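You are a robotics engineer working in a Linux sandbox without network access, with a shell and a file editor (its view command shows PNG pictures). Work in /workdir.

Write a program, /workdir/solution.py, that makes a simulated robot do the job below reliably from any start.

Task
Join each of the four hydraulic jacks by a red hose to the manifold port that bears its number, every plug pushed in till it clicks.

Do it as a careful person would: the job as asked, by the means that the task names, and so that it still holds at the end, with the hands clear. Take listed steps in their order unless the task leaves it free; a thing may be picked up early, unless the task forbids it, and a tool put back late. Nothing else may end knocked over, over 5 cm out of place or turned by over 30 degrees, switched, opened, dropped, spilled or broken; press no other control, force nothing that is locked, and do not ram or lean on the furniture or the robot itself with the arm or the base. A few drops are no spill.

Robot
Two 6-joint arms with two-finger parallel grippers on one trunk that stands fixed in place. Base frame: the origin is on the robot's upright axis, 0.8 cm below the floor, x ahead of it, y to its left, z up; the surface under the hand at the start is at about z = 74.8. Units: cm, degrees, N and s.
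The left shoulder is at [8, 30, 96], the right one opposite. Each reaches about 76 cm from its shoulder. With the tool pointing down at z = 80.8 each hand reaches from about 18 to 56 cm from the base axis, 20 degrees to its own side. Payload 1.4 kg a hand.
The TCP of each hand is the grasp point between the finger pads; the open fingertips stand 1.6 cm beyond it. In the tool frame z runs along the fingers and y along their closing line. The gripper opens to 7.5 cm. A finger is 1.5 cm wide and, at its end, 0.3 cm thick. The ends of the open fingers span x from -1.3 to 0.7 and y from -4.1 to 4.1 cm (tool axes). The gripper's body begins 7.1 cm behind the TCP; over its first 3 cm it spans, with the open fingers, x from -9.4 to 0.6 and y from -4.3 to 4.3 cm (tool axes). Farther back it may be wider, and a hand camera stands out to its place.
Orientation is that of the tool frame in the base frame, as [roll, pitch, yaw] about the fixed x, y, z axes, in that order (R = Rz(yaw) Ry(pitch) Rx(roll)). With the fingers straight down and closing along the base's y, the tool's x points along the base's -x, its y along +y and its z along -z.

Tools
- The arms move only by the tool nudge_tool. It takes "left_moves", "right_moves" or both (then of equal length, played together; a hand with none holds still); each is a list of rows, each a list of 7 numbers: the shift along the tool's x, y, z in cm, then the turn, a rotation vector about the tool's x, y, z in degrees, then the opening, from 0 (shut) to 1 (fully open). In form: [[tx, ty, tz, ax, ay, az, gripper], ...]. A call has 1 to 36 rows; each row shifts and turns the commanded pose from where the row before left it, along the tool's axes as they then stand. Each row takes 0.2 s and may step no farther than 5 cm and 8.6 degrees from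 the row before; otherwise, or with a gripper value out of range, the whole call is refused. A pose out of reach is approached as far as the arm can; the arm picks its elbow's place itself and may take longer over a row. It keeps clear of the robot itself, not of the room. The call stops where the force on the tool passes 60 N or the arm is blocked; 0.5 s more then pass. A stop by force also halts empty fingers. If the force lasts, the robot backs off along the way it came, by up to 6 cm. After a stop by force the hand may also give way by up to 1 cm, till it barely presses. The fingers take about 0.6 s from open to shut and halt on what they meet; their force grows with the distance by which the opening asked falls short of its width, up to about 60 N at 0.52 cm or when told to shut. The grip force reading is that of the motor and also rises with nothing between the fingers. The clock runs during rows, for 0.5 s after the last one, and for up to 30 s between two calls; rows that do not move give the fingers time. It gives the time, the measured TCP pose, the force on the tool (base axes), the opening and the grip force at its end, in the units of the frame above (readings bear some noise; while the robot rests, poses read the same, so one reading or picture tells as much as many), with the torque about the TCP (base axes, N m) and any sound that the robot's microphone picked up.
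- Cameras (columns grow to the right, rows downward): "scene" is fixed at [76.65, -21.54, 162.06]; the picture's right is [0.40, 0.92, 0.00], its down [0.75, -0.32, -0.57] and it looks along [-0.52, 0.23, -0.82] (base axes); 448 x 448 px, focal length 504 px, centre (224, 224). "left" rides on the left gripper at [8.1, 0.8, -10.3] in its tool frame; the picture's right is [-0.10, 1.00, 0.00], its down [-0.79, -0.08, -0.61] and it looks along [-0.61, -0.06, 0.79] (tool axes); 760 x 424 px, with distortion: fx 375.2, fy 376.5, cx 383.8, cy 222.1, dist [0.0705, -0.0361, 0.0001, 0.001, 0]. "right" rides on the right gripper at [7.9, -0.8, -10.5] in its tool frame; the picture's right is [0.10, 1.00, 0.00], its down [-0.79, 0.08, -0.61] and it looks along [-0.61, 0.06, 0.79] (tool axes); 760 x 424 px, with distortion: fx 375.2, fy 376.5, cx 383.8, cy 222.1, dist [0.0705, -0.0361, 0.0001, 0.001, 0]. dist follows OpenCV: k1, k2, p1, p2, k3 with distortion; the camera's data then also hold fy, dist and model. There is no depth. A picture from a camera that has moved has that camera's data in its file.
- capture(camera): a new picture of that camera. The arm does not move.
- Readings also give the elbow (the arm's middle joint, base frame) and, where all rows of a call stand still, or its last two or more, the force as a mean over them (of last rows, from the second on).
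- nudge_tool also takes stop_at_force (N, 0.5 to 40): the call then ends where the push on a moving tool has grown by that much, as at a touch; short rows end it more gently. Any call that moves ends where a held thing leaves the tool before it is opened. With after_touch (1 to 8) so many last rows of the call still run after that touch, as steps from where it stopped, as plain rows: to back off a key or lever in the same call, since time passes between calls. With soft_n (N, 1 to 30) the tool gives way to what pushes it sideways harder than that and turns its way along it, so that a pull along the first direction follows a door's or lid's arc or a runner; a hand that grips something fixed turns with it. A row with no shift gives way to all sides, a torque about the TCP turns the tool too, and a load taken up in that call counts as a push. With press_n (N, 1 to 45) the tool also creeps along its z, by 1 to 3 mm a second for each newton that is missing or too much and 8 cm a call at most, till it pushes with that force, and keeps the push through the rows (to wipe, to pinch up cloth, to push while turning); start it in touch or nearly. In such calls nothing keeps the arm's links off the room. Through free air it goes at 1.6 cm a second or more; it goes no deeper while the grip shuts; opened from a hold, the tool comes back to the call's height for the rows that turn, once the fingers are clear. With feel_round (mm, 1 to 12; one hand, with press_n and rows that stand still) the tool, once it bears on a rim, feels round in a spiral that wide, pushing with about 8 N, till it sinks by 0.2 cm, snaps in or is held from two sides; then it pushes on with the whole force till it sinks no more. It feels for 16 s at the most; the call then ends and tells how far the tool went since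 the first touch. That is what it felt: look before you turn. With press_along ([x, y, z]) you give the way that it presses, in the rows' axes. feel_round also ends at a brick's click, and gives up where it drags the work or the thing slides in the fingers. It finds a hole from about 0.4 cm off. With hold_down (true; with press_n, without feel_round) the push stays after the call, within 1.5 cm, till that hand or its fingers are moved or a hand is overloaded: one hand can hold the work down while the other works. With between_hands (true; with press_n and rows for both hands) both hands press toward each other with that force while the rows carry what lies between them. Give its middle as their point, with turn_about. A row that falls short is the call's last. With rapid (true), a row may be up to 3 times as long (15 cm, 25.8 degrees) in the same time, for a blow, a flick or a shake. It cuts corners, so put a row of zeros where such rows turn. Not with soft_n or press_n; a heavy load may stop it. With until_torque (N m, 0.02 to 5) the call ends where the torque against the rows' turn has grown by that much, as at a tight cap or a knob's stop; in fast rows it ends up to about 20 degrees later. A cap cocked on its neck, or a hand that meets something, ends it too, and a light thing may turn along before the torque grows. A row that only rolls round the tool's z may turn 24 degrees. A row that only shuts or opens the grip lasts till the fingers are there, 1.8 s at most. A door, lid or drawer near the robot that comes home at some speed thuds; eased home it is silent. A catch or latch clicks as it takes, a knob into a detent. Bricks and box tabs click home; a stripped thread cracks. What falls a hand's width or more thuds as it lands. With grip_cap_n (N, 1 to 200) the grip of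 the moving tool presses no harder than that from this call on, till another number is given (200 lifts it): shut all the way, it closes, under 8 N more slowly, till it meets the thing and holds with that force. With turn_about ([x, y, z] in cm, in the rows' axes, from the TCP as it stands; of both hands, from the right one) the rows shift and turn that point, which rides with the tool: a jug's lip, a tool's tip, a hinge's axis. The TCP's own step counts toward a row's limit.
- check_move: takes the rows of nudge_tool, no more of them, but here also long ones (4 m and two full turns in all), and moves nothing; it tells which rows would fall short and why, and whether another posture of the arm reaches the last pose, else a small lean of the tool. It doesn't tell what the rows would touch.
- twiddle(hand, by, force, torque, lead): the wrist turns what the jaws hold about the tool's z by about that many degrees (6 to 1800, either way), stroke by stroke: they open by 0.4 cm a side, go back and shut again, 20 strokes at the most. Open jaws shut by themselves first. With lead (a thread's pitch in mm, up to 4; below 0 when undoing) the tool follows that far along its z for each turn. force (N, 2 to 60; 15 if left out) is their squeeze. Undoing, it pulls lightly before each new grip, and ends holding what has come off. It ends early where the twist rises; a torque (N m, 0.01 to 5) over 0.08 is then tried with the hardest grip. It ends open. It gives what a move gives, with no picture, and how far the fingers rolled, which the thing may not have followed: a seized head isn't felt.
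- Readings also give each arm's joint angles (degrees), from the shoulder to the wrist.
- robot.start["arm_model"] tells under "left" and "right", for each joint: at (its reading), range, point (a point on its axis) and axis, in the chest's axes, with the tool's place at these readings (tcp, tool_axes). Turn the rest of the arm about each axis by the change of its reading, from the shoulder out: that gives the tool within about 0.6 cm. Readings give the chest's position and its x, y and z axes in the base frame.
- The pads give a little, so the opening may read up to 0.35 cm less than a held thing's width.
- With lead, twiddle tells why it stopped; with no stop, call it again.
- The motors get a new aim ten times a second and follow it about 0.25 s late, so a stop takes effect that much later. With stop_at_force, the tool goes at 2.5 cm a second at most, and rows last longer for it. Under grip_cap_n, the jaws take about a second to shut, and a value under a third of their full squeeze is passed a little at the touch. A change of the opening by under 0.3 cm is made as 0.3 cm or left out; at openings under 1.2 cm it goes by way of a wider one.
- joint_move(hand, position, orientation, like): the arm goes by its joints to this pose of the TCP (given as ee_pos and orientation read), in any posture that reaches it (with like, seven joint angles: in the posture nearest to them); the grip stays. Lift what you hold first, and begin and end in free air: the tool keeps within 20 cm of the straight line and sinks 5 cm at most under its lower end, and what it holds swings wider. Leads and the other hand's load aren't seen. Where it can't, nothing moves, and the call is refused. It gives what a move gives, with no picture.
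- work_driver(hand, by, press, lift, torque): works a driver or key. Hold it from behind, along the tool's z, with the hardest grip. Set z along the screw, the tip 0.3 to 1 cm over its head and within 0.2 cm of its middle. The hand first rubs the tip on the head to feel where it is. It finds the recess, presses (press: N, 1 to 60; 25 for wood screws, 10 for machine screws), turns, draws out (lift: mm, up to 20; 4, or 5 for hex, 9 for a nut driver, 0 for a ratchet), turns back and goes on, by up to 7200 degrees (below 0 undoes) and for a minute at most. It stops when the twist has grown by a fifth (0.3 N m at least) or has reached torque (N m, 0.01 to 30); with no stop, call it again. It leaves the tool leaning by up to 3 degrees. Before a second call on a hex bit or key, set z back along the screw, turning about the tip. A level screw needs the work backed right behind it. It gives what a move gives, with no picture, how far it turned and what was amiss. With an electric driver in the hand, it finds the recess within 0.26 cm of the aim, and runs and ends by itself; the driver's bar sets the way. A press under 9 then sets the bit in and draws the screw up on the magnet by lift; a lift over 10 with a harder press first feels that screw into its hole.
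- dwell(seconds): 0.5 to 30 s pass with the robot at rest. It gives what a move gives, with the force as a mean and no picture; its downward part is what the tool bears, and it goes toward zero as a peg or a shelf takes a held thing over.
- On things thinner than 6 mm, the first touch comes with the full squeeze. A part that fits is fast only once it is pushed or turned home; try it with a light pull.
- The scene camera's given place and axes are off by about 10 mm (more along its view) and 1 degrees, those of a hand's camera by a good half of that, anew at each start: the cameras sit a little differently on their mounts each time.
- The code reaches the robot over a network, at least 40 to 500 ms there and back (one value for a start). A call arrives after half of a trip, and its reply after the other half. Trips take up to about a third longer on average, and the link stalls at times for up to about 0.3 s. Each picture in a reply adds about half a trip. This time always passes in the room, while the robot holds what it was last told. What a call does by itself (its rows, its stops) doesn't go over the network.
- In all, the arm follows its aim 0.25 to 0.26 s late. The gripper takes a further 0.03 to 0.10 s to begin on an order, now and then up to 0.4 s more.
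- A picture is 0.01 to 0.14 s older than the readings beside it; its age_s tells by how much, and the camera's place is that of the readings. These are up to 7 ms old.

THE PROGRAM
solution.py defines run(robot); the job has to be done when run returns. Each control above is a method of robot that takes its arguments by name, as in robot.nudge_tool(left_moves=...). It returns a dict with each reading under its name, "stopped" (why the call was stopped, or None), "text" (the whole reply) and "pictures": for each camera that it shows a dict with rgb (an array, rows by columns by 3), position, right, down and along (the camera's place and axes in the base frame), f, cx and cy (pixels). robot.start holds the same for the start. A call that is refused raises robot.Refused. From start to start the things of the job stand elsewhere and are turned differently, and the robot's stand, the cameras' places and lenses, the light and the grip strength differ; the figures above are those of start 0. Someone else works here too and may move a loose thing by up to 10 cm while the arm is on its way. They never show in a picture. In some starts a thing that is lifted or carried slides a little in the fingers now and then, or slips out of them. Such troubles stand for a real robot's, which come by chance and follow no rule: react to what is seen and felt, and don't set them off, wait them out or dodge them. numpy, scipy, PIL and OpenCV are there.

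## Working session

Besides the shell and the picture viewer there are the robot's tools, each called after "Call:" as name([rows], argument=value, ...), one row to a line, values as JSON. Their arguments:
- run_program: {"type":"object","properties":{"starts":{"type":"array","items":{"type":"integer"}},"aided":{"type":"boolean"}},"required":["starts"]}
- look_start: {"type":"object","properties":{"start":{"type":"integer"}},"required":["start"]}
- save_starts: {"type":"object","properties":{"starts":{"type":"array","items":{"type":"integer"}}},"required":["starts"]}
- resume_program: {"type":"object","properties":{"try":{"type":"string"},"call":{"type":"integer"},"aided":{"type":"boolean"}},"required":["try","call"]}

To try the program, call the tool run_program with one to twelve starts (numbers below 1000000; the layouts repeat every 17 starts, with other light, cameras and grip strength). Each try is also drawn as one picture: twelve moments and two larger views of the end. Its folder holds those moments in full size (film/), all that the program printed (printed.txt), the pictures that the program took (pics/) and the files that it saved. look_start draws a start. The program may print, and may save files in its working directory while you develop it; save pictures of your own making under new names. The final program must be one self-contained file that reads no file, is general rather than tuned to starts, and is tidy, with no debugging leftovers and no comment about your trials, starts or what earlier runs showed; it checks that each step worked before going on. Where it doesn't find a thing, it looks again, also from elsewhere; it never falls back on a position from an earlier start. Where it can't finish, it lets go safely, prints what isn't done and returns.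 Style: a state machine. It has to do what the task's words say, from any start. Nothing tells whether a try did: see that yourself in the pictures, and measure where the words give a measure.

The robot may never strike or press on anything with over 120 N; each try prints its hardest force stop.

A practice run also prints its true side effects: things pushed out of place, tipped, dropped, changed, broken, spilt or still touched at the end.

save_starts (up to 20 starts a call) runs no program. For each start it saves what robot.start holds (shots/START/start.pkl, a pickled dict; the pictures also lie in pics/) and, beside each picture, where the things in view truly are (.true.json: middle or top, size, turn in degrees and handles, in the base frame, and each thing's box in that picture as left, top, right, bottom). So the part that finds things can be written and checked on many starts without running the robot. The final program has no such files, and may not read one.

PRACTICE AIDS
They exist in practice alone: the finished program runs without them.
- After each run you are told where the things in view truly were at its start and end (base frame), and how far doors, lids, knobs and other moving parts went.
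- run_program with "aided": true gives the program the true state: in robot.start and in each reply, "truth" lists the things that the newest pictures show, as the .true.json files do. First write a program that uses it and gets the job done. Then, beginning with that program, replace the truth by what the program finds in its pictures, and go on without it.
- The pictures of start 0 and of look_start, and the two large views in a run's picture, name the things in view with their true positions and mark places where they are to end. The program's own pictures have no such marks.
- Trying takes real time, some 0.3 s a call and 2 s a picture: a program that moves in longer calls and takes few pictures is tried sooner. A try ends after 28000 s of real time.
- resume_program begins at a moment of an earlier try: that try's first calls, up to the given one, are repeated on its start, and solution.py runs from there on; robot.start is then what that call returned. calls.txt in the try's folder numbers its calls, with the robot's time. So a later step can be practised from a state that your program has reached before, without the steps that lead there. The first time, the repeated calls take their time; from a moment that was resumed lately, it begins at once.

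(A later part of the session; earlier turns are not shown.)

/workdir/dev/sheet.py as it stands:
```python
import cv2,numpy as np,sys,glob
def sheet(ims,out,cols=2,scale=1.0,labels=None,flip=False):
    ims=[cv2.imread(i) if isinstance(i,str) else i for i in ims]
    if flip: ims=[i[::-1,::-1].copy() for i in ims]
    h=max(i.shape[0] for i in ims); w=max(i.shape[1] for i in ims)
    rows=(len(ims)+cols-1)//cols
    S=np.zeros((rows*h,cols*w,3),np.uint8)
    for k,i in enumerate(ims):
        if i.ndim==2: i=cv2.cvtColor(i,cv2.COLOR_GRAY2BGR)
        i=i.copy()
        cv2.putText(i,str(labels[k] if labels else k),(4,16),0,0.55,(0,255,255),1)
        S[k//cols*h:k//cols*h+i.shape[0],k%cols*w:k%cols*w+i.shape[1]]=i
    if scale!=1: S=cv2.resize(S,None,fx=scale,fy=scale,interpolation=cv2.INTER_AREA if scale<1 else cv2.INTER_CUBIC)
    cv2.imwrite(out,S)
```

```bash
cd /workdir && cat parts/d_plug.py parts/e_survey.py parts/f_hose.py parts/g_arm.py
```

```text
# ---------------------------------------------------------------- plugs
# Plug frame: origin in the middle of the brass hexagon, x toward the nipple, z square to a flat.

HEX_CORNER, HEX_FLAT, HEX_END = 1.118, 0.968, 1.195
FERRULE_RADIUS, FERRULE_END = 0.64, -2.75
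NIPPLE_RADIUS, NIPPLE_END = 0.4, 2.75
HOSE_RADIUS = 0.35


def around(angle):
    """Directions square to a plug's axis."""
    angle = np.radians(angle)
    return np.stack([0 * angle, np.cos(angle), np.sin(angle)], -1)


def inside_plug(points):
    x, radius = points[..., 0], np.hypot(points[..., 1], points[..., 2]) + 0.02
    flat = np.abs(points @ around(np.array([30, 90, 150])).T).max(-1) + 0.02
    return (((np.abs(x) < HEX_END - 0.02) & (flat < HEX_FLAT))
            | ((x < 0) & (x > FERRULE_END + 0.02) & (radius < FERRULE_RADIUS))
            | ((x < NIPPLE_END - 0.2) & (x > FERRULE_END - 2) & (radius < HOSE_RADIUS)))


def plug_edges(eye):
    """Points on the edges of a plug that show from eye, and the edges' directions, in the plug frame."""
    lines = []
    corners = HEX_CORNER * around(np.arange(6) * 60.0)
    for corner, before in zip(corners, np.roll(corners, 1, 0)):
        lines.append((corner - HEX_END * EX, corner + HEX_END * EX, 5))
        lines += [(corner + end * EX, before + end * EX, 3) for end in (-HEX_END, HEX_END)]
    facing = np.degrees(np.arctan2(eye[2], eye[1]))
    for radius, first, last, count in ((FERRULE_RADIUS, -HEX_END, FERRULE_END + 0.2, 4),
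                                       (NIPPLE_RADIUS, HEX_END, NIPPLE_END - 0.2, 3),
                                       (HOSE_RADIUS, FERRULE_END, FERRULE_END - 0.7, 2)):
        spread = np.degrees(np.arccos(min(1, radius / np.hypot(eye[1], eye[2]))))
        for side in radius * around(facing + np.array([-spread, spread])):
            lines.append((side + first * EX, side + last * EX, count))
    for radius, x, arc in ((FERRULE_RADIUS, -HEX_END, 60), (HOSE_RADIUS + 0.03, FERRULE_END + 0.02, 30)):
        for angle in facing + np.arange(-arc, arc + 1, 30):
            ends = radius * around(angle + np.array([-1, 1])) + x * EX
            lines.append((*ends, 1))
    points = np.vstack([a + np.outer((np.arange(n) + 0.5) / n, b - a) for a, b, n in lines])
    tangents = np.vstack([np.tile(unit(b - a), (n, 1)) for a, b, n in lines])
    sight = points[:, None] + unit(eye - points)[:, None] * np.arange(0.1, 5, 0.1)[:, None]
    shown = ~inside_plug(sight).any(1)
    return points[shown], tangents[shown]


def mask_plug(view, T):
    """Marks the part of a picture that a plug hides."""
    rings = [x * EX + radius * around(np.arange(0, 360, 30)) for x, radius in
             ((-HEX_END, HEX_CORNER + 0.05), (HEX_END, HEX_CORNER + 0.05), (NIPPLE_END, NIPPLE_RADIUS))]
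    outline = cv2.convexHull(np.rint(view.project(apply(T, np.vstack(rings)))).astype(np.int32))
    cv2.fillConvexPoly(view.clear, outline, 0)


def tones(view):
    """A picture as brightness, red against green and green against blue, all as logarithms."""
    level = np.log(cv2.GaussianBlur(view.rgb.astype(np.float32), (0, 0), 0.6) + 14)
    return np.dstack([level.mean(2), 1.5 * (level[..., 0] - level[..., 1]), 1.5 * (level[..., 1] - level[..., 2])])


def plug_spots(eye):
    """Points on the side of a plug toward eye: a row each on its hose, its ferrule and its hexagon."""
    facing = np.degrees(np.arctan2(eye[2], eye[1]))
    return np.array([[x * EX + radius * around(facing + turn) for x in np.linspace(first, last, 4) for turn in (-40, 40)]
                     for radius, first, last in ((HOSE_RADIUS, FERRULE_END - 0.15, FERRULE_END - 0.8),
                                                 (FERRULE_RADIUS, -HEX_END - 0.15, FERRULE_END + 0.3),
                                                 (HEX_FLAT, 0.15 - HEX_END, HEX_END - 0.15))])


def plug_colours(tone):
    """From the tones at a plug's spots: how much redder its hose and yellower its hexagon is than its ferrule."""
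    hose, ferrule, hexagon = np.moveaxis(tone.mean(-2), -2, 0)
    return (hose - ferrule)[..., 1] / 0.8, (hexagon - ferrule)[..., 2] / 0.45


def moved(points, twists):
    """Points under each of many small motions."""
    turns = Rotation.from_rotvec(twists[:, 3:], degrees=True).as_matrix()
    return np.einsum("nij,pj->npi", turns, points) + twists[:, None, :3]


def search_plug(view, T, spread, count=1200):
    """Moves a plug's pose, within about spread (shifts and turns in its own frame), onto its picture."""
    random = np.random.default_rng(0)
    scale = view.K[0, 0] / np.linalg.norm(T[:3, 3] - view.T[:3, 3])
    mean, cov = np.zeros(6), np.diag(np.square(spread))
    for blur in np.maximum(0.8, scale * np.array([0.12, 0.09, 0.06, 0.04, 0.03])):
        image = cv2.GaussianBlur(view.tone, (0, 0), blur)
        at = T @ twist(mean)
        eye = apply(inv(at), view.T[:3, 3])
        points, tangents = plug_edges(eye)
        pixels, normals = edge_normals(view, apply(at, points), tangents @ at[:3, :3].T)
        shown = view.sees(pixels, 2)
        if shown.sum() < 12:
            break
        twists = random.multivariate_normal(mean, cov, count)
        pixels, across = view.project(apply(T, moved(points[shown], twists))), normals[shown] * blur
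        step = np.linalg.norm(sample(image, pixels + across) - sample(image, pixels - across), axis=-1)
        spots = view.project(apply(T, moved(plug_spots(eye).reshape(-1, 3), twists)))
        red, brass = plug_colours(sample(view.tone, spots).reshape(count, 3, -1, 3))
        score = np.minimum(step / 0.25, 1).mean(1) + 0.15 * red + 0.1 * brass - 0.004 * np.square(twists / spread).sum(1)
        best = twists[np.argsort(-score)[:count // 30]]
        mean, cov = best.mean(0), np.cov(best.T) + 0.08 * cov
    return T @ twist(mean)


def find_edges(view, T, reach):
    """The picture's edges next to those of a plug: its points, the pixels found, their normals, and if found."""
    points, tangents = plug_edges(apply(inv(T), view.T[:3, 3]))
    pixels, normals = edge_normals(view, apply(T, points), tangents @ T[:3, :3].T)
    shown = view.sees(pixels, 3)
    points, pixels, normals = points[shown], pixels[shown], normals[shown]
    if not shown.any():
        return points, pixels, normals, shown[shown]
    offsets = np.arange(-reach - 0.75, reach + 0.8, 0.25)
    along = normals[:, None, None, ::-1] * [1, -1] * np.linspace(-2, 2, 5)[:, None]
    profile = sample(view.tone, (pixels[:, None] + normals[:, None] * offsets[:, None])[:, :, None] + along).mean(2)
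    step, offsets = np.linalg.norm(profile[:, 6:] - profile[:, :-6], axis=-1), offsets[3:-3]
    best = (step * np.exp(-0.3 * (offsets / reach) ** 2)).argmax(1)
    found = (best > 0) & (best < len(offsets) - 1) & (step.max(1) > 0.04)
    return points, pixels + normals * offsets[best, None], normals, found


def fit_plug(view, guess, spread):
    """A plug's pose from its edges, starting at a guess; also how well edges and colours agree, from 0 to 1."""
    spread = np.asarray(spread, float)
    T = search_plug(view, guess, spread)
    offset = inv(guess) @ T
    x = np.r_[offset[:3, 3], rotvec(offset[:3, :3])]
    for reach in (3, 2, 2):
        points, pixels, normals, found = find_edges(view, T, reach)
        if found.sum() < 12:
            return T, 0.0

        def misses(x):
            return np.sum((view.project(apply(guess @ twist(x), points)) - pixels) * normals, 1) / 0.6

        x = robust_fit(lambda x: misses(x)[found], x, np.zeros(6), np.diag(spread ** -2), 1.0)[0]
        T = guess @ twist(x)
    spots = view.project(apply(T, plug_spots(apply(inv(T), view.T[:3, 3]))))
    colours = np.clip(plug_colours(sample(view.tone, spots)), 0, 1)
    if not view.sees(spots[0]).all():
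        colours[0] = max(colours[0], 0.8)
    return T, float(np.mean(found & (np.abs(misses(x)) < 1.7)) * colours.min())


# ---------------------------------------------------------------- loose plugs on the table

PLUG_Z = TABLE_Z + HEX_FLAT
SEATED_DEPTH = 1.46
LYING_SPREAD = [0.5, 0.5, 0.2, 10, 5, 7]


def heading(T):
    return np.degrees(np.arctan2(T[1, 0], T[0, 0]))


def seated_pose(socket):
    return pose(None, MOUTHS[socket] + (SEATED_DEPTH - NIPPLE_END) * EX)


def plug_candidates(view, centre, half_size):
    """Level poses in a patch of the table where brass, steel and red follow each other as on a plug, best first."""
    scale = 4
    xs, ys = (np.arange(c - h, c + h, 1 / scale) for c, h in zip(centre, half_size))
    grid = np.stack(np.meshgrid(xs, ys, [PLUG_Z + 0.5], indexing="ij"), -1)[:, :, 0]
    pixels = view.project(grid)
    tone = sample(view.tone, pixels)
    seen = cv2.erode(view.sees(pixels, 1).astype(np.uint8), np.ones((5, 5)))
    offsets = (np.indices((33, 33)).transpose(1, 2, 0) - 16) / scale
    headings, scores = np.arange(0, 360, 10), []
    for angle in headings:
        along, across = np.moveaxis(offsets @ rot(EZ * angle)[:2, :2], -1, 0)
        hose, ferrule, hexagon = (np.exp(-((along - x) / length) ** 4 - (across / width) ** 4) for x, length, width
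                                  in ((-3.35, 0.45, 0.25), (-1.95, 0.5, 0.4), (0, 0.9, 0.6)))
        red = cv2.filter2D(tone[..., 1], -1, hose / hose.sum() - ferrule / ferrule.sum()) / 0.8
        brass = cv2.filter2D(tone[..., 2], -1, hexagon / hexagon.sum() - ferrule / ferrule.sum()) / 0.45
        scores.append(np.minimum(red, brass) + 0.2 * (red + brass))
    scores = np.array(scores) * seen
    score, angle = scores.max(0), headings[scores.argmax(0)]
    peaks = np.argwhere((score == ndimage.maximum_filter(score, 7)) & (score > 0.75))
    return [pose(rot(EZ * angle[i, j]), [xs[i], ys[j], PLUG_Z]) for i, j in sorted(peaks, key=lambda p: -score[tuple(p)])]


def find_plugs(view, centre=(-20, 0), half_size=(20, 55)):
    """The plugs that lie in a patch of the table, each as its pose and the quality of its fit."""
    found = []
    for guess in plug_candidates(view, centre, half_size)[:20]:
        T, quality = fit_plug(view, guess, LYING_SPREAD)
        if quality > 0.62 and T[2, 3] < PLUG_Z + 2:
            found.append((T, quality))
    return distinct(found)


def distinct(found):
    """Of plugs found at the same place, the best."""
    kept = []
    for T, quality in sorted(found, key=lambda plug: -plug[1]):
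        if all(np.linalg.norm((T - other)[:3, 3]) > 1.5 for other, _ in kept):
            kept.append((T, quality))
    return kept


# ---------------------------------------------------------------- which plugs share a hose

HOSE_LENGTH, HOSE_STEP = 37.0, 0.5
HOSE_Z = TABLE_Z + HOSE_RADIUS
NO_HOSE = 35.0


def hose_map(view, plugs):
    """What a step of a hose's middle line costs at each pixel: little on a red ridge, more beside it."""
    colour = cv2.GaussianBlur(view.rgb.astype(np.float32), (0, 0), 0.6)
    red = colour[..., 0] - colour[..., 1]
    stubs = view.project([apply(T, (FERRULE_END - 0.6) * EX) for T in plugs])
    table = view.project(np.stack(np.meshgrid(np.arange(-28, -2), np.arange(-25, 25), [TABLE_Z]), -1))
    low = np.median(sample(red, table[view.sees(table)]))
    usual = np.median(sample(red, stubs[view.sees(stubs)])) - low
    ridge = (red - low) / np.maximum(cv2.dilate(red, np.ones((25, 25))) - low, max(0.6 * usual, 10))
    cost = 3 * np.clip(0.95 - ridge, 0, 1) ** 1.5
    off_table = red < 0.35 * low
    cost[off_table | (view.clear == 0)] = 0.5
    cost[[0, -1]] = cost[:, [0, -1]] = 0.5
    return cost


def sag(length):
    """The share of a plug's height over the table that its hose still has after some length."""
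    return 1 / (1 + (np.maximum(length, 0) / 9) ** 3)


def follow_hose(view, cost_map, plug, others):
    """Follows the hose that leaves a plug, by a beam search. Gives what it costs to end at each of the others."""
    turns = np.array([-28, -18, -10, -4, 0, 4, 10, 18, 28])
    start = apply(plug, FERRULE_END * EX)
    ends = np.array([apply(T, FERRULE_END * EX) for T in others])
    ends_at, ends_way = ends[:, 0] + 1j * ends[:, 1], np.array([heading(T) for T in others])
    way = np.full(5, heading(plug) + 180)
    at = complex(*start[:2]) + 1j * np.exp(1j * np.radians(way)) * np.linspace(-0.4, 0.4, 5)
    cost, best = np.zeros(5), np.full(len(others), NO_HOSE)
    trail, paths, heights = at[:, None], [None] * len(others), [start[2]]
    for length in np.arange(HOSE_STEP, 1.25 * HOSE_LENGTH, HOSE_STEP):
        before = np.repeat(at, len(turns))
        way = (way[:, None] + turns).ravel()
        at = before + HOSE_STEP * np.exp(1j * np.radians(way))
        height = HOSE_Z + 0.1 + (start[2] - HOSE_Z) * sag(length) + (ends[:, 2].min() - HOSE_Z) * sag(HOSE_LENGTH - length)
        line = np.stack([(before + at) / 2, at])
        seen = sample(cost_map, view.project(np.stack([line.real, line.imag, height + 0 * line.real], -1)))
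        cost = (cost[:, None] + (turns / 16) ** 2).ravel() + seen.mean(0) - 0.1
        order = np.argsort(cost)
        cells = np.rint(at.real * 5) + 1000 * np.rint(at.imag * 5) + 1e6 * np.rint(way % 360 / 8)
        order = order[np.sort(np.unique(cells[order], return_index=True)[1])][:700]
        at, way, cost = at[order], way[order], cost[order]
        trail = np.c_[trail[order // len(turns)], at]
        heights.append(height)
        arrival = (cost[:, None] + np.abs((at[:, None] - ends_at) / 0.6) ** 2 + (wrap(way[:, None] - ends_way) / 20) ** 2
                   + 5 * np.log1p(((length - HOSE_LENGTH) / 1.2) ** 2))
        for j in np.flatnonzero(arrival.min(0) < best):
            path = trail[arrival[:, j].argmin()]
            best[j], paths[j] = arrival[:, j].min(), np.c_[path.real, path.imag, heights]
    return best, paths


def pairings(items):
    """All ways to split an even number of items into pairs."""
    if not items:
        yield []
    for k in range(1, len(items)):
        for rest in pairings(items[1:k] + items[k + 1:]):
            yield [(items[0], items[k])] + rest


class Layout:
    """The loose plugs, and which of them and of the plugs in half-joined sockets share a hose.

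    sightings holds views, each with the plugs found in it; before is the layout as it last was."""

    def __init__(self, sightings, count, sockets, before):
        found = distinct([plug for _, plugs in sightings for plug in plugs])
        self.surplus = sum(quality > 0.72 for _, quality in found) - count
        self.loose = [T for T, _ in found[:count]]
        self.ends = self.loose + [seated_pose(socket) for socket in sockets]
        self.cost = np.zeros((count + len(sockets),) * 2)
        self.paths = {}
        if self.loose:
            for view, plugs in sightings:
                self.trace(view, [T for T, _ in plugs])
        if self.loose and before is not None and before.loose:
            self.recall(before)
        self.ranked = sorted(((sum(self.cost[pair] for pair in pairs), dict(pairs + [pair[::-1] for pair in pairs]))
                              for pairs in pairings(list(range(len(self.cost))))), key=lambda entry: entry[0])
        self.mate = self.ranked[0][1]

    def trace(self, view, own):
        """Adds what one view tells; its own places of the plugs fit its picture best."""
        ends = [next((U for U in own if np.linalg.norm((U - T)[:3, 3]) < 1.5), T) for T in self.ends]
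        cost_map, cost = hose_map(view, ends), np.full(self.cost.shape, NO_HOSE)
        for i, end in enumerate(ends):
            cost[i, :len(ends)], paths = follow_hose(view, cost_map, end, ends)
            for j, path in enumerate(paths):
                if cost[i, j] < self.paths.get((i, j), (NO_HOSE,))[0]:
                    self.paths[i, j] = cost[i, j], path
        self.cost += (cost + cost.T) / 2

    def recall(self, before):
        """Adds what is known from before about plugs that lie about where they did."""
        gap = np.array([[np.hypot(np.linalg.norm((T - U)[:2, 3]), wrap(heading(T) - heading(U)) / 15)
                         for U in before.ends] for T in self.ends])
        change, count = 2 * np.log1p(gap ** 2), len(before.ends)
        known = np.array([[0.6 * min(before.doubt(i, j), 25) for j in range(count)] for i in range(count)])
        size = len(self.ends)
        self.cost[:size, :size] += (change[:, None, :, None] + known + change[None, :, None, :]).min((2, 3))

    def doubt(self, i, j):
        """How much worse than the best the best pairing is that joins two ends."""
        return next((cost for cost, mate in self.ranked if mate[i] == j), np.inf) - self.ranked[0][0]

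    def certainty(self, i):
        return min(self.doubt(i, j) for j in range(len(self.cost)) if j != self.mate[i])

    def path(self, i):
        """The middle line of the hose from an end on, if it was made out."""
        return self.paths.get((i, self.mate[i]), (None, None))[1]


# ---------------------------------------------------------------- an arm with its camera

JOINT_STIFFNESS = np.array([80, 80, 80, 10, 10, 10])  # N m a radian
CRUISE_Z = 9.0


class Arm:
    """Moves a hand to poses in the rig frame. The soft joints trail their command, so it keeps count of that."""

    def __init__(self, robot, side):
        self.robot, self.side = robot, side
        self.sign = 1 if side == "left" else -1
        self.kinematics = Kinematics(robot.start, side)
        self.calibration = Calibration(self.kinematics)
        self.clicks = 0
        self.read(robot.start)
        self.command = self.reading
        self.opening = min(1.0, self.width / FULL_WIDTH)
        self.seat = inv(self.reading) @ View(robot.start["pictures"][side]).given

    def read(self, reply):
        self.q = np.array(reply[self.side + "_joint angles"])[self.kinematics.used]
        axes = Rotation.from_euler("xyz", reply[self.side + "_orientation"], degrees=True).as_matrix()
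        self.reading = pose(axes, reply[self.side + "_ee_pos"])
        self.width = reply[self.side + "_width"]
        self.listen(reply)

    def listen(self, reply):
        self.clicks += bool(re.search(r"heard:.*(snap|click)", reply["text"]))
        debug_reply(self, reply)

    def tool(self):
        return self.calibration.to_rig(self.q) @ self.reading

    def from_base(self, position, tilt, yaw=0.0):
        """A hand's pose in the rig frame, from its place in the base frame with y toward the arm's own side."""
        base = twist(self.calibration.x[Calibration.BASE])
        return base @ pose(hand_axes(tilt, self.sign * yaw), np.multiply(position, [1, self.sign, 1]))

    def solve(self, goal):
        """The joints' readings at a pose, and their room to their limits in degrees."""
        x = self.calibration.x
        q, room = self.kinematics.inverse(inv(twist(x[Calibration.BASE])) @ goal, self.kinematics.home)
        return q - x[Calibration.OFFSET] - x[Calibration.PLAY], room

    def room(self, *goals):
        return min(self.solve(goal)[1] for goal in goals)

    def lag(self):
        """The shift and turn by which the command leads the hand."""
        shift, turn = (self.command - self.reading)[:3, 3], rotvec(self.command[:3, :3] @ self.reading[:3, :3].T)
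        return np.r_[shift / max(1, np.linalg.norm(shift) / 2), turn / max(1, np.linalg.norm(turn) / 5)]

    def command_for(self, q, lag):
        T = self.kinematics.forward(q)[0] @ inv(self.kinematics.forward(self.q)[0]) @ self.reading
        return pose(rot(lag[3:]) @ T[:3, :3], T[:3, 3] + lag[:3])

    def play(self, commands, step=4.5, turn=8.0, **options):
        """Leads the command through poses, a row at least for each. Tells whether it got to the end."""
        rows, at = [], self.command
        for goal in commands:
            shift, spin = (goal - at)[:3, 3], rotvec(at[:3, :3].T @ goal[:3, :3])
            count = int(max(1, np.ceil(np.linalg.norm(shift) / step), np.ceil(np.linalg.norm(spin) / turn)))
            rows += [np.r_[shift @ at[:3, :3] @ rot(spin * k / count) / count, spin / count, self.opening].tolist()
                     for k in range(count)]
            at = goal
        for first in range(0, len(rows), 36):
            reply = self.robot.nudge_tool(**{self.side + "_moves": rows[first:first + 36]}, **options)
            self.read(reply)
            if reply["stopped"] or "out of reach" in reply["text"]:
                self.command = self.reading
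                return False
        self.command = at
        return True

    def move(self, *goals, step=4.5, lag=None):
        commands = [self.command_for(self.solve(goal)[0], self.lag() if lag is None else lag) for goal in goals]
        return self.play(commands + commands[-1:], step)

    def travel(self, goal, height=CRUISE_Z, step=4.5):
        """Goes to a pose by way of a height that clears plugs and hoses."""
        ends = self.tool(), goal
        raised = [shifted(T, EZ * (height - T[2, 3])) for T in ends if T[2, 3] < height - 0.5]
        return self.move(*raised, goal, step=step)

    def grip(self, opening):
        self.opening = opening
        self.play([self.command] * 4)

    def park(self):
        goal = self.from_base([24, 36, 100], 5)
        if np.linalg.norm((goal - self.tool())[:3, 3]) > 5:
            self.travel(goal)

    def loaded(self, goal, lag, point, force):
        """The command that holds the hand at a pose while a point on it presses along x with a force."""
        q = self.solve(goal)[0]
        T, points, axes = self.kinematics.forward(q)
        torques = np.cross(axes, apply(T @ inv(goal), point) - points) @ (T @ inv(goal))[:3, 0] * force / 100
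        return self.command_for(q + np.degrees(torques / JOINT_STIFFNESS), lag)

    def capture(self):
        reply = self.robot.capture(camera=self.side)
        self.listen(reply)
        view = View(reply["pictures"][self.side])
        view.q, self.reading = self.q, view.given @ inv(self.seat)
        mask_fingers(view, self.seat @ twist(self.calibration.x[Calibration.SEAT]), self.width, 2)
        return view

    def capture_past_fingers(self):
        """One picture made of two, with the fingers open and shut, so that they hide next to nothing."""
        view = self.capture()
        self.grip(float(self.opening < 0.5))
        other = self.capture()
        free = [cv2.distanceTransform(v.clear, cv2.DIST_L2, 3) for v in (view, other)]
        gain = np.median(((view.rgb + 1.0) / (other.rgb + 1.0))[np.minimum(*free) > 10], 0)
        view.rgb = np.where((free[1] > free[0])[..., None], np.clip(other.rgb * gain, 0, 255).astype(np.uint8), view.rgb)
        view.clear = view.clear | other.clear
        return view

    def place(self, view, plugged, keep=0.0, held=None, first=None):
        """Sets a view's pose by the rig's marks. keep tells how much of the joints' play still holds."""
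        self.calibration.forget_play(keep)
        clear = view.clear.copy()
        if held is not None:
            view.T = self.calibration.camera(view)
            mask_plug(view, self.tool() @ held)
        view.marks_seen, view.numbers = self.calibration.observe_rig(view, plugged, first)
        view.clear, view.tone = clear, tones(view)
        debug_view(self, view)
        return view
```

```bash
cd /workdir && cat parts/h_job.py dev/dbg.py dev/lg.py dev/exp1.py
```

```text
# ---------------------------------------------------------------- the job

GRIP_TILT, GRIP_OPENING = 30.0, 0.42
LEVEL = pose(hand_axes(GRIP_TILT))  # the tool frame in a level frame at the TCP
HELD = inv(LEVEL) @ pose(None, [0.9, 0, -0.74])  # a plug in the tool frame: its hexagon stands out before the fingers
CARRY_Z = 4.0
# Places to survey from: x, y to the arm's own side and z in the base frame, and the hand's tilt.
STATIONS = (([21, 14, 99], -3), ([27, 27, 98], -3), ([27, 0, 97], 0))
# Each push: the force that is kept up, and the peak of a short shove on top of it (N).
PUSHES = ((3, 0), (7, 0), (11, 0), (15, 0), (19, 0), (18, 25), (18, 29), (18, 33), (18, 37))
MOST_SETBACKS = 4


class Stuck(Exception):
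    """The job cannot be finished."""


def grip_pose(plug):
    """The hand's pose on a plug, square to its axis and whatever its roll."""
    pitch = -np.degrees(np.arcsin(plug[2, 0]))
    return pose(rot(EZ * heading(plug)) @ rot(EY * pitch * (abs(pitch) > 4)), plug[:3, 3]) @ inv(HELD)


def straightening(plug):
    """The turn that lays a plug's axis along x."""
    return np.degrees(np.cross(plug[:3, 0], EX))


class Job:
    """The state machine: each state is a method that gives the next one."""

    def __init__(self, robot):
        self.arms = [Arm(robot, side) for side in ("left", "right")]
        self.partner = {}  # by socket, the socket with the same number
        self.seated = set()
        self.layout = None
        self.plug = self.socket = self.held = None  # the plug to fetch, where it is to go, how it sits in the hand
        self.misses = 0
        self.setbacks = 0

    def run(self):
        state = self.locate
        while state is not None:
            debug("==", state.__name__, self.arm.side, self.socket)
            state = state()

    # ---- helpers

    def use(self, arm):
        for other in self.arms:
            if other is not arm:
                other.park()
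        self.arm = arm
        return arm

    def look(self, keep=0.0):
        return self.arm.place(self.arm.capture(), self.seated, keep, self.held)

    def setback(self, what, state):
        debug("SETBACK", what, loud=True)
        self.setbacks += 1
        if self.setbacks > MOST_SETBACKS:
            raise Stuck(what)
        return state

    def half_joined(self):
        return [socket for socket in sorted(self.seated) if self.partner[socket] not in self.seated]

    def insertion_pose(self, depth, offset=(0, 0)):
        """The hand's pose with the tip of the held plug at a depth in the socket."""
        axes = (self.arm.tool() @ self.held)[:3, :3]
        flat = hand_axes(GRIP_TILT) @ self.held[:3, :3]
        roll = rot(EX * np.degrees(np.arctan2(flat[2, 1], flat[1, 1])))
        return pose(roll, MOUTHS[self.socket] + [depth - NIPPLE_END, *offset]) @ inv(self.held)

    def see_held(self, keep=0.7):
        """Looks at the plug in the hand. Gives its pose in the rig frame, or None if it is not held."""
        arm = self.arm
        if not 1.5 < arm.width < 2.5:
            return None
        view = self.look(keep)
        guess, roll = self.held, 0.0 if arm.width > 1.93 else 30.0
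        flat = hand_axes(GRIP_TILT) @ guess[:3, :3]
        turn = roll - np.degrees(np.arctan2(flat[2, 1], flat[1, 1]))
        guess = guess @ twist([0, 0, 0, turn, 0, 0])
        T, quality = fit_plug(view, arm.tool() @ guess, [0.3, 0.1, 0.25, 5, 4, 2])
        if quality < 0.75:
            T, quality = max([(T, quality)] + [fit_plug(view, arm.tool() @ start, [0.6, 0.15, 0.5, 12, 10, 4])
                                               for start in (guess, HELD @ twist([0, 0, 0, roll, 0, 0]))],
                             key=lambda fit: fit[1])
        debug("   held q", round(quality, 2), "n", view.marks_seen, "tip", apply(T, NIPPLE_END * EX) - MOUTHS[self.socket], "ang", euler(T), "H", (LEVEL @ inv(arm.tool()) @ T)[:3, 3], euler(pose(hand_axes(30)) @ inv(arm.tool()) @ T), "w", arm.width)
        if quality < 0.45:
            return None
        change = inv(arm.tool() @ guess) @ T
        change = np.r_[change[:3, 3], rotvec(change[:3, :3])]
        small = np.linalg.norm(change[:3]) < 0.12 and np.linalg.norm(change[4:]) < 2.5
        self.held = guess @ twist(change * (0.5 if small else 1.0))
        return arm.tool() @ self.held

    def firmly_held(self):
        plug = LEVEL @ self.held
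        return 0.3 < plug[0, 3] < 1.7 and plug[2, 3] > -1.3 and np.linalg.norm(straightening(plug)) < 14

    def let_go(self):
        """Opens the fingers and draws them off the plug, up and back."""
        arm = self.arm
        arm.grip(GRIP_OPENING + 0.04)
        self.held = None
        arm.move(shifted(arm.tool(), [-0.5, 0, 3]), shifted(arm.tool(), [-2, 0, 7]), step=2)

    # ---- states

    def locate(self):
        """Finds the rig from each hand's camera, calibrates the arms on it and reads the numbers."""
        votes = np.zeros((8, 4))
        for arm in self.arms[::-1]:
            self.use(arm)
            arm.opening = 1.0
            for position in ([25, 22, 99], [30, 10, 95], [35, 25, 93]):
                arm.move(arm.from_base(position, 0))
                if arm.calibration.observe_fingers(arm.capture(), arm.seat, arm.width):
                    break
            views = [self.find_rig(arm)]
            for position, tilt, yaw in (([-22, 22, 19], 5, -15), ([-10, 16, 9], 25, -25), ([-10, 14, 7], 30, 15)):
                goal = pose(hand_axes(tilt, arm.sign * yaw), np.multiply(position, [1, arm.sign, 1]))
                if arm.room(goal) > 5:
                    arm.opening = 0.6
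                    arm.move(goal)
                    views.append(self.look())
            for view in views:
                for socket, scores in view.numbers.items():
                    votes[socket] += scores - scores.min()
            debug("calib", [v.marks_seen for v in views], arm.calibration.x[:18])
        if (votes.max(1) == 0).any():
            return self.setback("not all numbers could be read", self.locate)
        jacks, ports = (group[linear_sum_assignment(-votes[group].T)[1]]
                        for group in (np.flatnonzero(IS_JACK), np.flatnonzero(~IS_JACK)))
        self.partner = dict(zip([*jacks, *ports], [*ports, *jacks]))
        debug("partners", jacks, ports)
        return self.survey

    def find_rig(self, arm):
        fresh = arm.calibration
        for position, tilt in (([30, 8, 100], 10), ([28, 18, 101], 12), ([28, 0, 100], 8), ([24, 8, 104], 16)):
            arm.move(arm.from_base(position, tilt))
            view = arm.capture_past_fingers()
            marks = search_rig(view, 53)
            if marks is not None:
                arm.calibration = copy.deepcopy(fresh)
                if arm.place(view, self.seated, first=marks).marks_seen >= 8:
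                    return view
                arm.calibration = fresh
        raise Stuck("the jacks and the manifold were not found")

    def survey(self):
        """Finds the loose plugs and follows their hoses, from as many places as it takes to be sure."""
        count, sockets = 8 - len(self.seated), self.half_joined()
        if count == 0:
            return self.inspect
        sightings = []
        arms = sorted(self.arms, key=lambda arm: arm is not self.arm)
        for (position, tilt), arm in itertools.product(STATIONS, arms):
            self.use(arm).opening = 1.0 if arm.opening > 0.2 else 0.0
            arm.travel(arm.from_base(position, tilt))
            view = arm.place(arm.capture_past_fingers(), self.seated)
            sightings.append((view, find_plugs(view)))
            layout = Layout(sightings, count, sockets, self.layout)
            asked = range(len(layout.loose), len(layout.ends)) if sockets else range(len(layout.loose))
            debug("survey", arm.side, view.marks_seen, len(layout.loose), "of", count, "surplus", layout.surplus, [round(layout.certainty(i)) for i in range(len(layout.ends))], layout.mate)
            if len(layout.loose) == count and all(layout.certainty(i) > (15 if sockets else 6) for i in asked):
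                break
        debug_layout(layout, sightings)
        if layout.surplus > 0 and self.seated:
            return self.setback("a plug has come out", self.inspect)
        self.layout = layout
        return self.choose

    def choose(self):
        """Picks the next plug and its socket: the mate of a seated plug first, else an end of a new hose."""
        layout, count = self.layout, len(self.layout.loose)
        options = [(0, layout.mate[count + k], self.partner[socket]) for k, socket in enumerate(self.half_joined())]
        if not options:
            jacks = [socket for socket in np.flatnonzero(IS_JACK) if socket not in self.seated]
            hoses = [sorted((i, j), key=lambda end: -self.side_of(end)) for i, j in layout.mate.items() if i < j]
            hoses.sort(key=lambda ends: -sum(map(self.side_of, ends)))
            for jack, ends in zip(jacks, hoses):
                span = abs(SOCKET_Y[jack] - SOCKET_Y[self.partner[jack]])
                options += [(span, end, socket) for end, socket in zip(ends, sorted((jack, self.partner[jack])))]
        plans = []
        for (cost, end, socket), arm in itertools.product(options, self.arms):
            if end >= count:
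                continue
            plug = layout.loose[end]
            fetch = arm.room(grip_pose(plug), shifted(grip_pose(plug), 7 * EZ))
            bring = arm.room(grip_pose(seated_pose(socket)))
            if fetch > 3:
                cost += 0.3 * np.linalg.norm((plug - seated_pose(socket))[:2, 3]) - 0.2 * min(fetch, 25)
                plans.append((cost + (100 if bring < 20 else -0.2 * min(bring, 60)), end, socket, arm))
        if not plans:
            return self.setback("no plug was found within reach", self.survey)
        _, end, self.socket, arm = min(plans, key=lambda plan: plan[0])
        self.use(arm)
        self.end, self.plug, self.misses = end, layout.loose[end], 0
        debug("chose", end, self.plug[:3, 3], round(heading(self.plug)), "for", self.socket, arm.side, [(round(p[0]), p[1], p[2], p[3].side[0]) for p in sorted(plans, key=lambda p: p[0])[:4]])
        return self.grasp

    def side_of(self, end):
        """How far to the left an end's hose runs."""
        if end >= len(self.layout.loose):
            return 0.0
        return apply(self.layout.loose[end], -6 * EX)[1]

    def grasp(self):
        """Brings the fingers over the plug by sight, lowers them and takes it by its hexagon."""
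        arm = self.arm
        arm.opening = GRIP_OPENING
        arm.travel(shifted(grip_pose(self.plug), 3.5 * EZ - self.plug[:3, 0]))
        for attempt in range(5):
            view = self.look(0.7 * (attempt > 0))
            T, quality = fit_plug(view, self.plug, [0.6, 0.6, 0.3, 10, 6, 7] if attempt == 0 else [0.3, 0.3, 0.2, 8, 4, 3])
            if quality < 0.6:
                near = find_plugs(view, self.plug[:2, 3], (2.5, 2.5))
                T, quality = near[0] if near else (T, quality)
            miss = inv(arm.tool()) @ shifted(grip_pose(T), EZ * (arm.tool() - grip_pose(T))[2, 3])
            debug("   lying q", round(quality, 2), view.marks_seen, T[:3, 3], euler(T), "miss", miss[:3, 3], rotvec(miss[:3, :3]))
            if quality < 0.5 or abs(wrap(heading(T) - heading(self.plug))) > 25:
                return self.setback("the plug is no longer where it was", self.survey)
            self.plug = T
            if attempt > 0 and abs(miss[1, 3]) < 0.2 and abs(miss[0, 3]) < 0.4:
                break
            arm.move(shifted(grip_pose(T), 2.6 * EZ), step=2)
        goal, lag = grip_pose(self.plug), arm.lag()
        arm.move(shifted(goal, 0.5 * EZ), step=1.2)
        arm.move(goal, step=1)
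        debug("   down", (inv(pose(self.plug[:3, :3], goal[:3, 3])) @ arm.tool())[:3, 3])
        arm.grip(0.0)
        self.held = HELD
        self.origin = arm.tool()
        arm.move(shifted(arm.tool(), [-0.5, 0, 3]), step=1.5, lag=lag)
        if self.see_held(0.5) is None or not self.firmly_held():
            arm.move(shifted(self.origin, 0.3 * EZ), step=1.5)
            self.let_go()
            return self.setback("the plug was not gripped well", self.survey)
        return self.carry if arm.room(grip_pose(seated_pose(self.socket))) >= 20 else self.lay_down

    def lay_down(self):
        """Lays the held plug on a free spot that both arms reach, pointing at the rig."""
        arm, layout = self.arm, self.layout
        others = [T[:2, 3] for k, T in enumerate(layout.loose) if k != self.end]
        hoses = [layout.path(k)[:, :2] for k in range(len(layout.ends))
                 if self.end not in (k, layout.mate[k]) and layout.path(k) is not None]
        clutter = np.vstack(others + hoses + [MOUTHS[socket, :2] - np.outer(np.arange(16), [1, 0]) for socket in self.seated]
                            + [[[100, 0]]])
        spots = []
        for x, y in itertools.product(range(-18, -7, 2), range(-30, 31)):
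            spot = pose(None, [x, y, PLUG_Z + 0.1])
            room = min(a.room(grip_pose(spot)) for a in self.arms) if abs(apply(inv(twist(arm.calibration.x[:6])), spot[:3, 3])[1]) < 16 else -1
            if room > 15:
                free = np.linalg.norm(clutter - [x, y], axis=1).min()
                spots.append((min(free, 4.5) - 0.05 * np.linalg.norm((spot - arm.tool())[:2, 3]), spot))
        spot = max(spots, key=lambda entry: entry[0])[1]
        debug("lay down at", spot[:3, 3])
        goal = grip_pose(spot) @ HELD @ twist([0, 0, 0, 0, 0, 0]) @ inv(pose(HELD[:3, :3], self.held[:3, 3]))
        arm.travel(shifted(goal, 1.5 * EZ), CARRY_Z, step=2.5)
        arm.move(goal, step=0.8)
        self.let_go()
        layout.ends[self.end] = spot
        return self.setback("the plug had to be laid down", self.survey)

    def carry(self):
        """Brings the plug before its socket, over the plugs that are seated already."""
        self.arm.travel(shifted(self.insertion_pose(-2.5), 2.5 * EZ), CARRY_Z, step=2.5)
        if self.see_held(0.0) is None:
            return self.recover
        return self.align

    def align(self):
        """Steers the tip by sight onto the socket's axis, till it stands just before the bore."""
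        offset = 0.13 * np.array([(0, 0), (0, 0), (0, 1), (0, -1), (1, 0), (-1, 0)][self.misses % 6])
        for depth in (-1.7, -1.0, -0.6) + (-0.35,) * 6:
            self.arm.move(self.insertion_pose(depth, offset), step=1)
            plug = self.see_held()
            if plug is None or not self.firmly_held():
                return self.recover
            tip = apply(plug, NIPPLE_END * EX) - MOUTHS[self.socket]
            if tip[0] > -0.7 and np.linalg.norm(tip[1:] - offset) < 0.09 and np.linalg.norm(straightening(plug)) < 2:
                break
        return self.push

    def push(self):
        """Pushes the plug straight in, harder and harder, till it clicks."""
        arm = self.arm
        lag, clicks, unloaded = arm.lag(), arm.clicks, copy.deepcopy(arm.calibration)
        plug, kept = arm.tool() @ self.held, 0
        for force, peak in PUSHES:
            tip = apply(plug, NIPPLE_END * EX)
            goal = pose(rot(0.7 * straightening(plug)), tip + 0.3 * EX) @ pose(None, -tip) @ arm.tool()
            if kept == 0:
                goal = self.insertion_pose(0.3, tip[1:] - MOUTHS[self.socket, 1:])
            forces = [*np.arange(kept + 4, force, 4), force, force]
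            steady = arm.play([arm.loaded(goal, lag, tip, f) for f in forces])
            if peak and steady and arm.clicks == clicks:
                forces = [*np.arange(force + 8, peak, 8), peak, peak, *np.arange(force + 8, peak, 8)[::-1], force]
                steady = arm.play([arm.loaded(goal, lag, tip, f) for f in forces], 14, 24, rapid=True)
            kept = force if steady else 0
            debug("  push", force, peak, "steady", steady, "click", arm.clicks - clicks)
            if arm.clicks > clicks:
                debug_stat(self.socket, force, peak, self.misses)
                break
            plug = self.see_held(0.5)
            if plug is None or not self.firmly_held():
                break
            if force > 5 and apply(plug, NIPPLE_END * EX)[0] < 0.15:
                break
        tip = apply(arm.tool() @ self.held, NIPPLE_END * EX)
        arm.play([arm.loaded(arm.tool(), lag, tip, f) for f in [*np.arange(kept - 4, 0, -4), 0, 0]])
        arm.calibration = unloaded
        if arm.clicks > clicks:
            return self.release
        self.misses += 1
        arm.move(shifted(arm.tool(), -(max(tip[0], 0) + 1.5) * EX), step=0.5)
        if self.misses > 6 or self.see_held(0.3) is None:
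            return self.recover
        return self.setback("the plug did not click", self.align)

    def recover(self):
        """After a slip: lays down what is still held, or opens the empty hand."""
        if self.arm.width > 0.3:
            self.arm.move(shifted(self.arm.tool(), -2 * EX), step=1)
            return self.lay_down
        self.let_go()
        return self.setback("the plug slipped out of the fingers", self.survey)

    def release(self):
        """Lets go of the seated plug and sees that it stays."""
        self.let_go()
        self.seated.add(self.socket)
        depth = self.depth_in(self.look(), self.socket)
        if depth is None or depth < 1.2:
            debug("NOT SEATED?", depth, loud=True)
        self.layout.ends[self.end] = seated_pose(self.socket)
        return self.survey

    def depth_in(self, view, socket):
        """How deep a view shows a plug in a socket, or None if it shows none."""
        fits = [fit_plug(view, seated_pose(socket) @ twist([-0.2, 0, 0, roll, 0, 0]), [0.4, 0.08, 0.08, 12, 2, 2])
                for roll in (0, 30)]
        T, quality = max(fits, key=lambda fit: fit[1])
        debug("   seated", socket, "q", round(quality, 2), view.marks_seen, apply(T, NIPPLE_END * EX) - MOUTHS[socket], euler(T))
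        return apply(T, NIPPLE_END * EX)[0] if quality > 0.5 else None

    def inspect(self):
        for y, sockets in ((20.5, (0, 1)), (4.6, (2, 3)), (-4.6, (4, 5)), (-20.5, (6, 7))):
            goal = pose(hand_axes(15), [-4, y, 9])
            arm = self.use(max(self.arms, key=lambda arm: arm.room(goal)))
            arm.opening = 1.0
            arm.travel(goal)
            view = self.look()
            for socket in sockets:
                self.depth_in(view, socket)
        return None


def run(robot):
    job = Job(robot)
    try:
        job.run()
    except (Stuck, robot.Refused) as trouble:
        print("Not done:", trouble)
    for arm in job.arms:
        arm.park()


# ---- debug
import pickle, time, builtins, traceback
np.set_printoptions(precision=2,suppress=True,linewidth=220,legacy='1.25')
LOG=[]; STATS=[]; _f=None; LAST={}; LAYOUTS=[]
def euler(T): return Rotation.from_matrix(T[:3,:3]).as_euler('xyz',degrees=True)
def debug(*a,loud=False):
    if _f: builtins.print('%5.0f c%d v%d'%(LAST.get('clock',0),LAST.get('calls',0),len(LOG)-1),*a,file=_f,flush=True)
    if loud: builtins.print('%.0f'%LAST.get('clock',0),*a)
def debug_set(o,**k): o.__dict__.update(k)
def debug_reply(arm,r):
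    LAST['clock']=r.get('clock',LAST.get('clock')); LAST['truth']=r.get('truth'); LAST['calls']=LAST.get('calls',-2)+1; LAST['F']=r.get(arm.side+'_ft_force')
    extra=[l for l in r['text'].split('\n') if not l.startswith(('left_','right_','chest','clock','stops so far')) and 'joints allow' not in l and l.strip()]
    if extra and LAST['clock']>0 and (LAST['F'] or 'heard' in r['text']): debug('   !!',arm.side,extra,'F',LAST['F'])
def debug_view(arm,v):
    LOG.append(dict(side=arm.side,jpg=cv2.imencode('.png',v.rgb)[1],K=v.K,dist=v.dist,given=v.given,T=v.T,q=v.q,n=v.marks_seen,marks=getattr(v,'marks',None),x=arm.calibration.x.copy(),truth=LAST['truth'],tool=arm.tool(),clear=np.packbits(v.clear),width=arm.width,command=arm.command,reading=arm.reading,clock=LAST['clock']))
    v.index=len(LOG)-1
def debug_layout(layout,sightings):
    LAYOUTS.append(dict(ends=list(layout.ends),mate=layout.mate,paths=[layout.path(i) for i in range(len(layout.ends))],views=[v.index for v,_ in sightings],cost=layout.cost))
def debug_stat(socket,force,peak,misses): STATS.append('%d:%d'%(socket,max(force,peak))+'m'*misses)
_run=run
def run(robot):
    global _f
    _f=open('log.txt','w'); t=time.time()
    try: _run(robot)
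    except Exception: debug(traceback.format_exc(),loud=True)
    finally:
        builtins.print(' '.join(STATS),'views',len(LOG),'real %.0f'%(time.time()-t))
        pickle.dump((LOG,LAYOUTS),open('log.pkl','wb'))
import sys,pickle,glob; sys.path.insert(0,'/workdir/dev')
from sol import *
from sheet import sheet
def load(run):
    return pickle.load(open(glob.glob(f'/workdir/runs/*{run}/log.pkl')[-1],'rb'))
def getview(e):
    v=View.__new__(View); v.rgb=cv2.imdecode(e['jpg'],1); v.K=e['K']; v.dist=e['dist']; v.given=e['given']; v.T=e['T']; v.q=e['q']
    v.size=np.array(v.rgb.shape[1::-1]); v.clear=np.unpackbits(e['clear']).reshape(v.rgb.shape[:2]); v.tone=tones(v); return v
def overlay(im,v,T,col=(0,255,0)):
    P,Tn=plug_edges(apply(inv(T),v.T[:3,3]))
    for p,t in zip(P,Tn):
        a,b=v.project(apply(T,[p-0.08*t,p+0.08*t])); cv2.line(im,tuple(np.int32(a*16)),tuple(np.int32(b*16)),col,1,cv2.LINE_AA,4)
if __name__=='__main__':
    L,Y=load(sys.argv[1]); ims=[]; idx=[int(a) for a in sys.argv[2:]]
    for i in idx:
        e=L[i]; v=getview(e); im=v.rgb[...,::-1].copy()
        if e['marks'] is not None:
            for p in e['marks'][1]: cv2.circle(im,tuple(np.int32(p)),3,(0,255,0),1)
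        for y in Y:
            if i in y['views']:
                for k,(T,p) in enumerate(zip(y['ends'],y['paths'])):
                    if p is not None: cv2.polylines(im,[np.int32(v.project(p)*16)],False,(255,255,0),1,cv2.LINE_AA,4)
                    cv2.circle(im,tuple(np.int32(v.project(T[:3,3]))),3,(255,0,0),-1)
        ims.append(im)
    sheet(ims,'/workdir/v/show.png',2,1.0 if len(ims)<=4 else 0.8,labels=idx,flip=True)
import sys; sys.path.insert(0,'/workdir/dev')
from lg import *
import sol
def setup(robot,run,vi,start):
    st=pickle.load(open(f'/workdir/shots/{start}/start.pkl','rb'))
    class R: pass
    r=R(); r.start=st; r.nudge_tool=robot.nudge_tool; r.capture=robot.capture
    L,Y=load(run); e=L[vi]
    arm=Arm(r,e['side']); arm.read(robot.start); arm.calibration.x=e['x']; arm.calibration.cov=np.eye(24)*1e-3; arm.command=e['command']; arm.opening=0.0
    return arm
def run(robot):
    arm=setup(robot,'012_start0',16,0)
    held=pose(HELD[:3,:3],[0.5,0,0.67]); lag=arm.lag(); q0=arm.q.copy(); kept=0
    print(arm.q)
    for force in (3,7,11,15,19,22,25,28,31,34):
        tip=apply(arm.tool()@held,NIPPLE_END*EX)
        goal=pose(None,[min(tip[0]+0.3,1.4)-NIPPLE_END,6.9,0.03])@inv(held)
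        c=[arm.loaded(goal,lag,tip,f) for f in [*np.arange(kept+4,force,4),force,force,force,force]]
        ok=arm.play(c); kept=force*ok
        qc=arm.kinematics.inverse(c[-1],arm.q)[0]
        print(force,ok,'tip',apply(arm.tool()@held,NIPPLE_END*EX),'F',sol.LAST['F'],'dq',arm.q-q0,'tau',np.radians(qc-arm.q)*JOINT_STIFFNESS,arm.clicks)
        if arm.clicks: break
```

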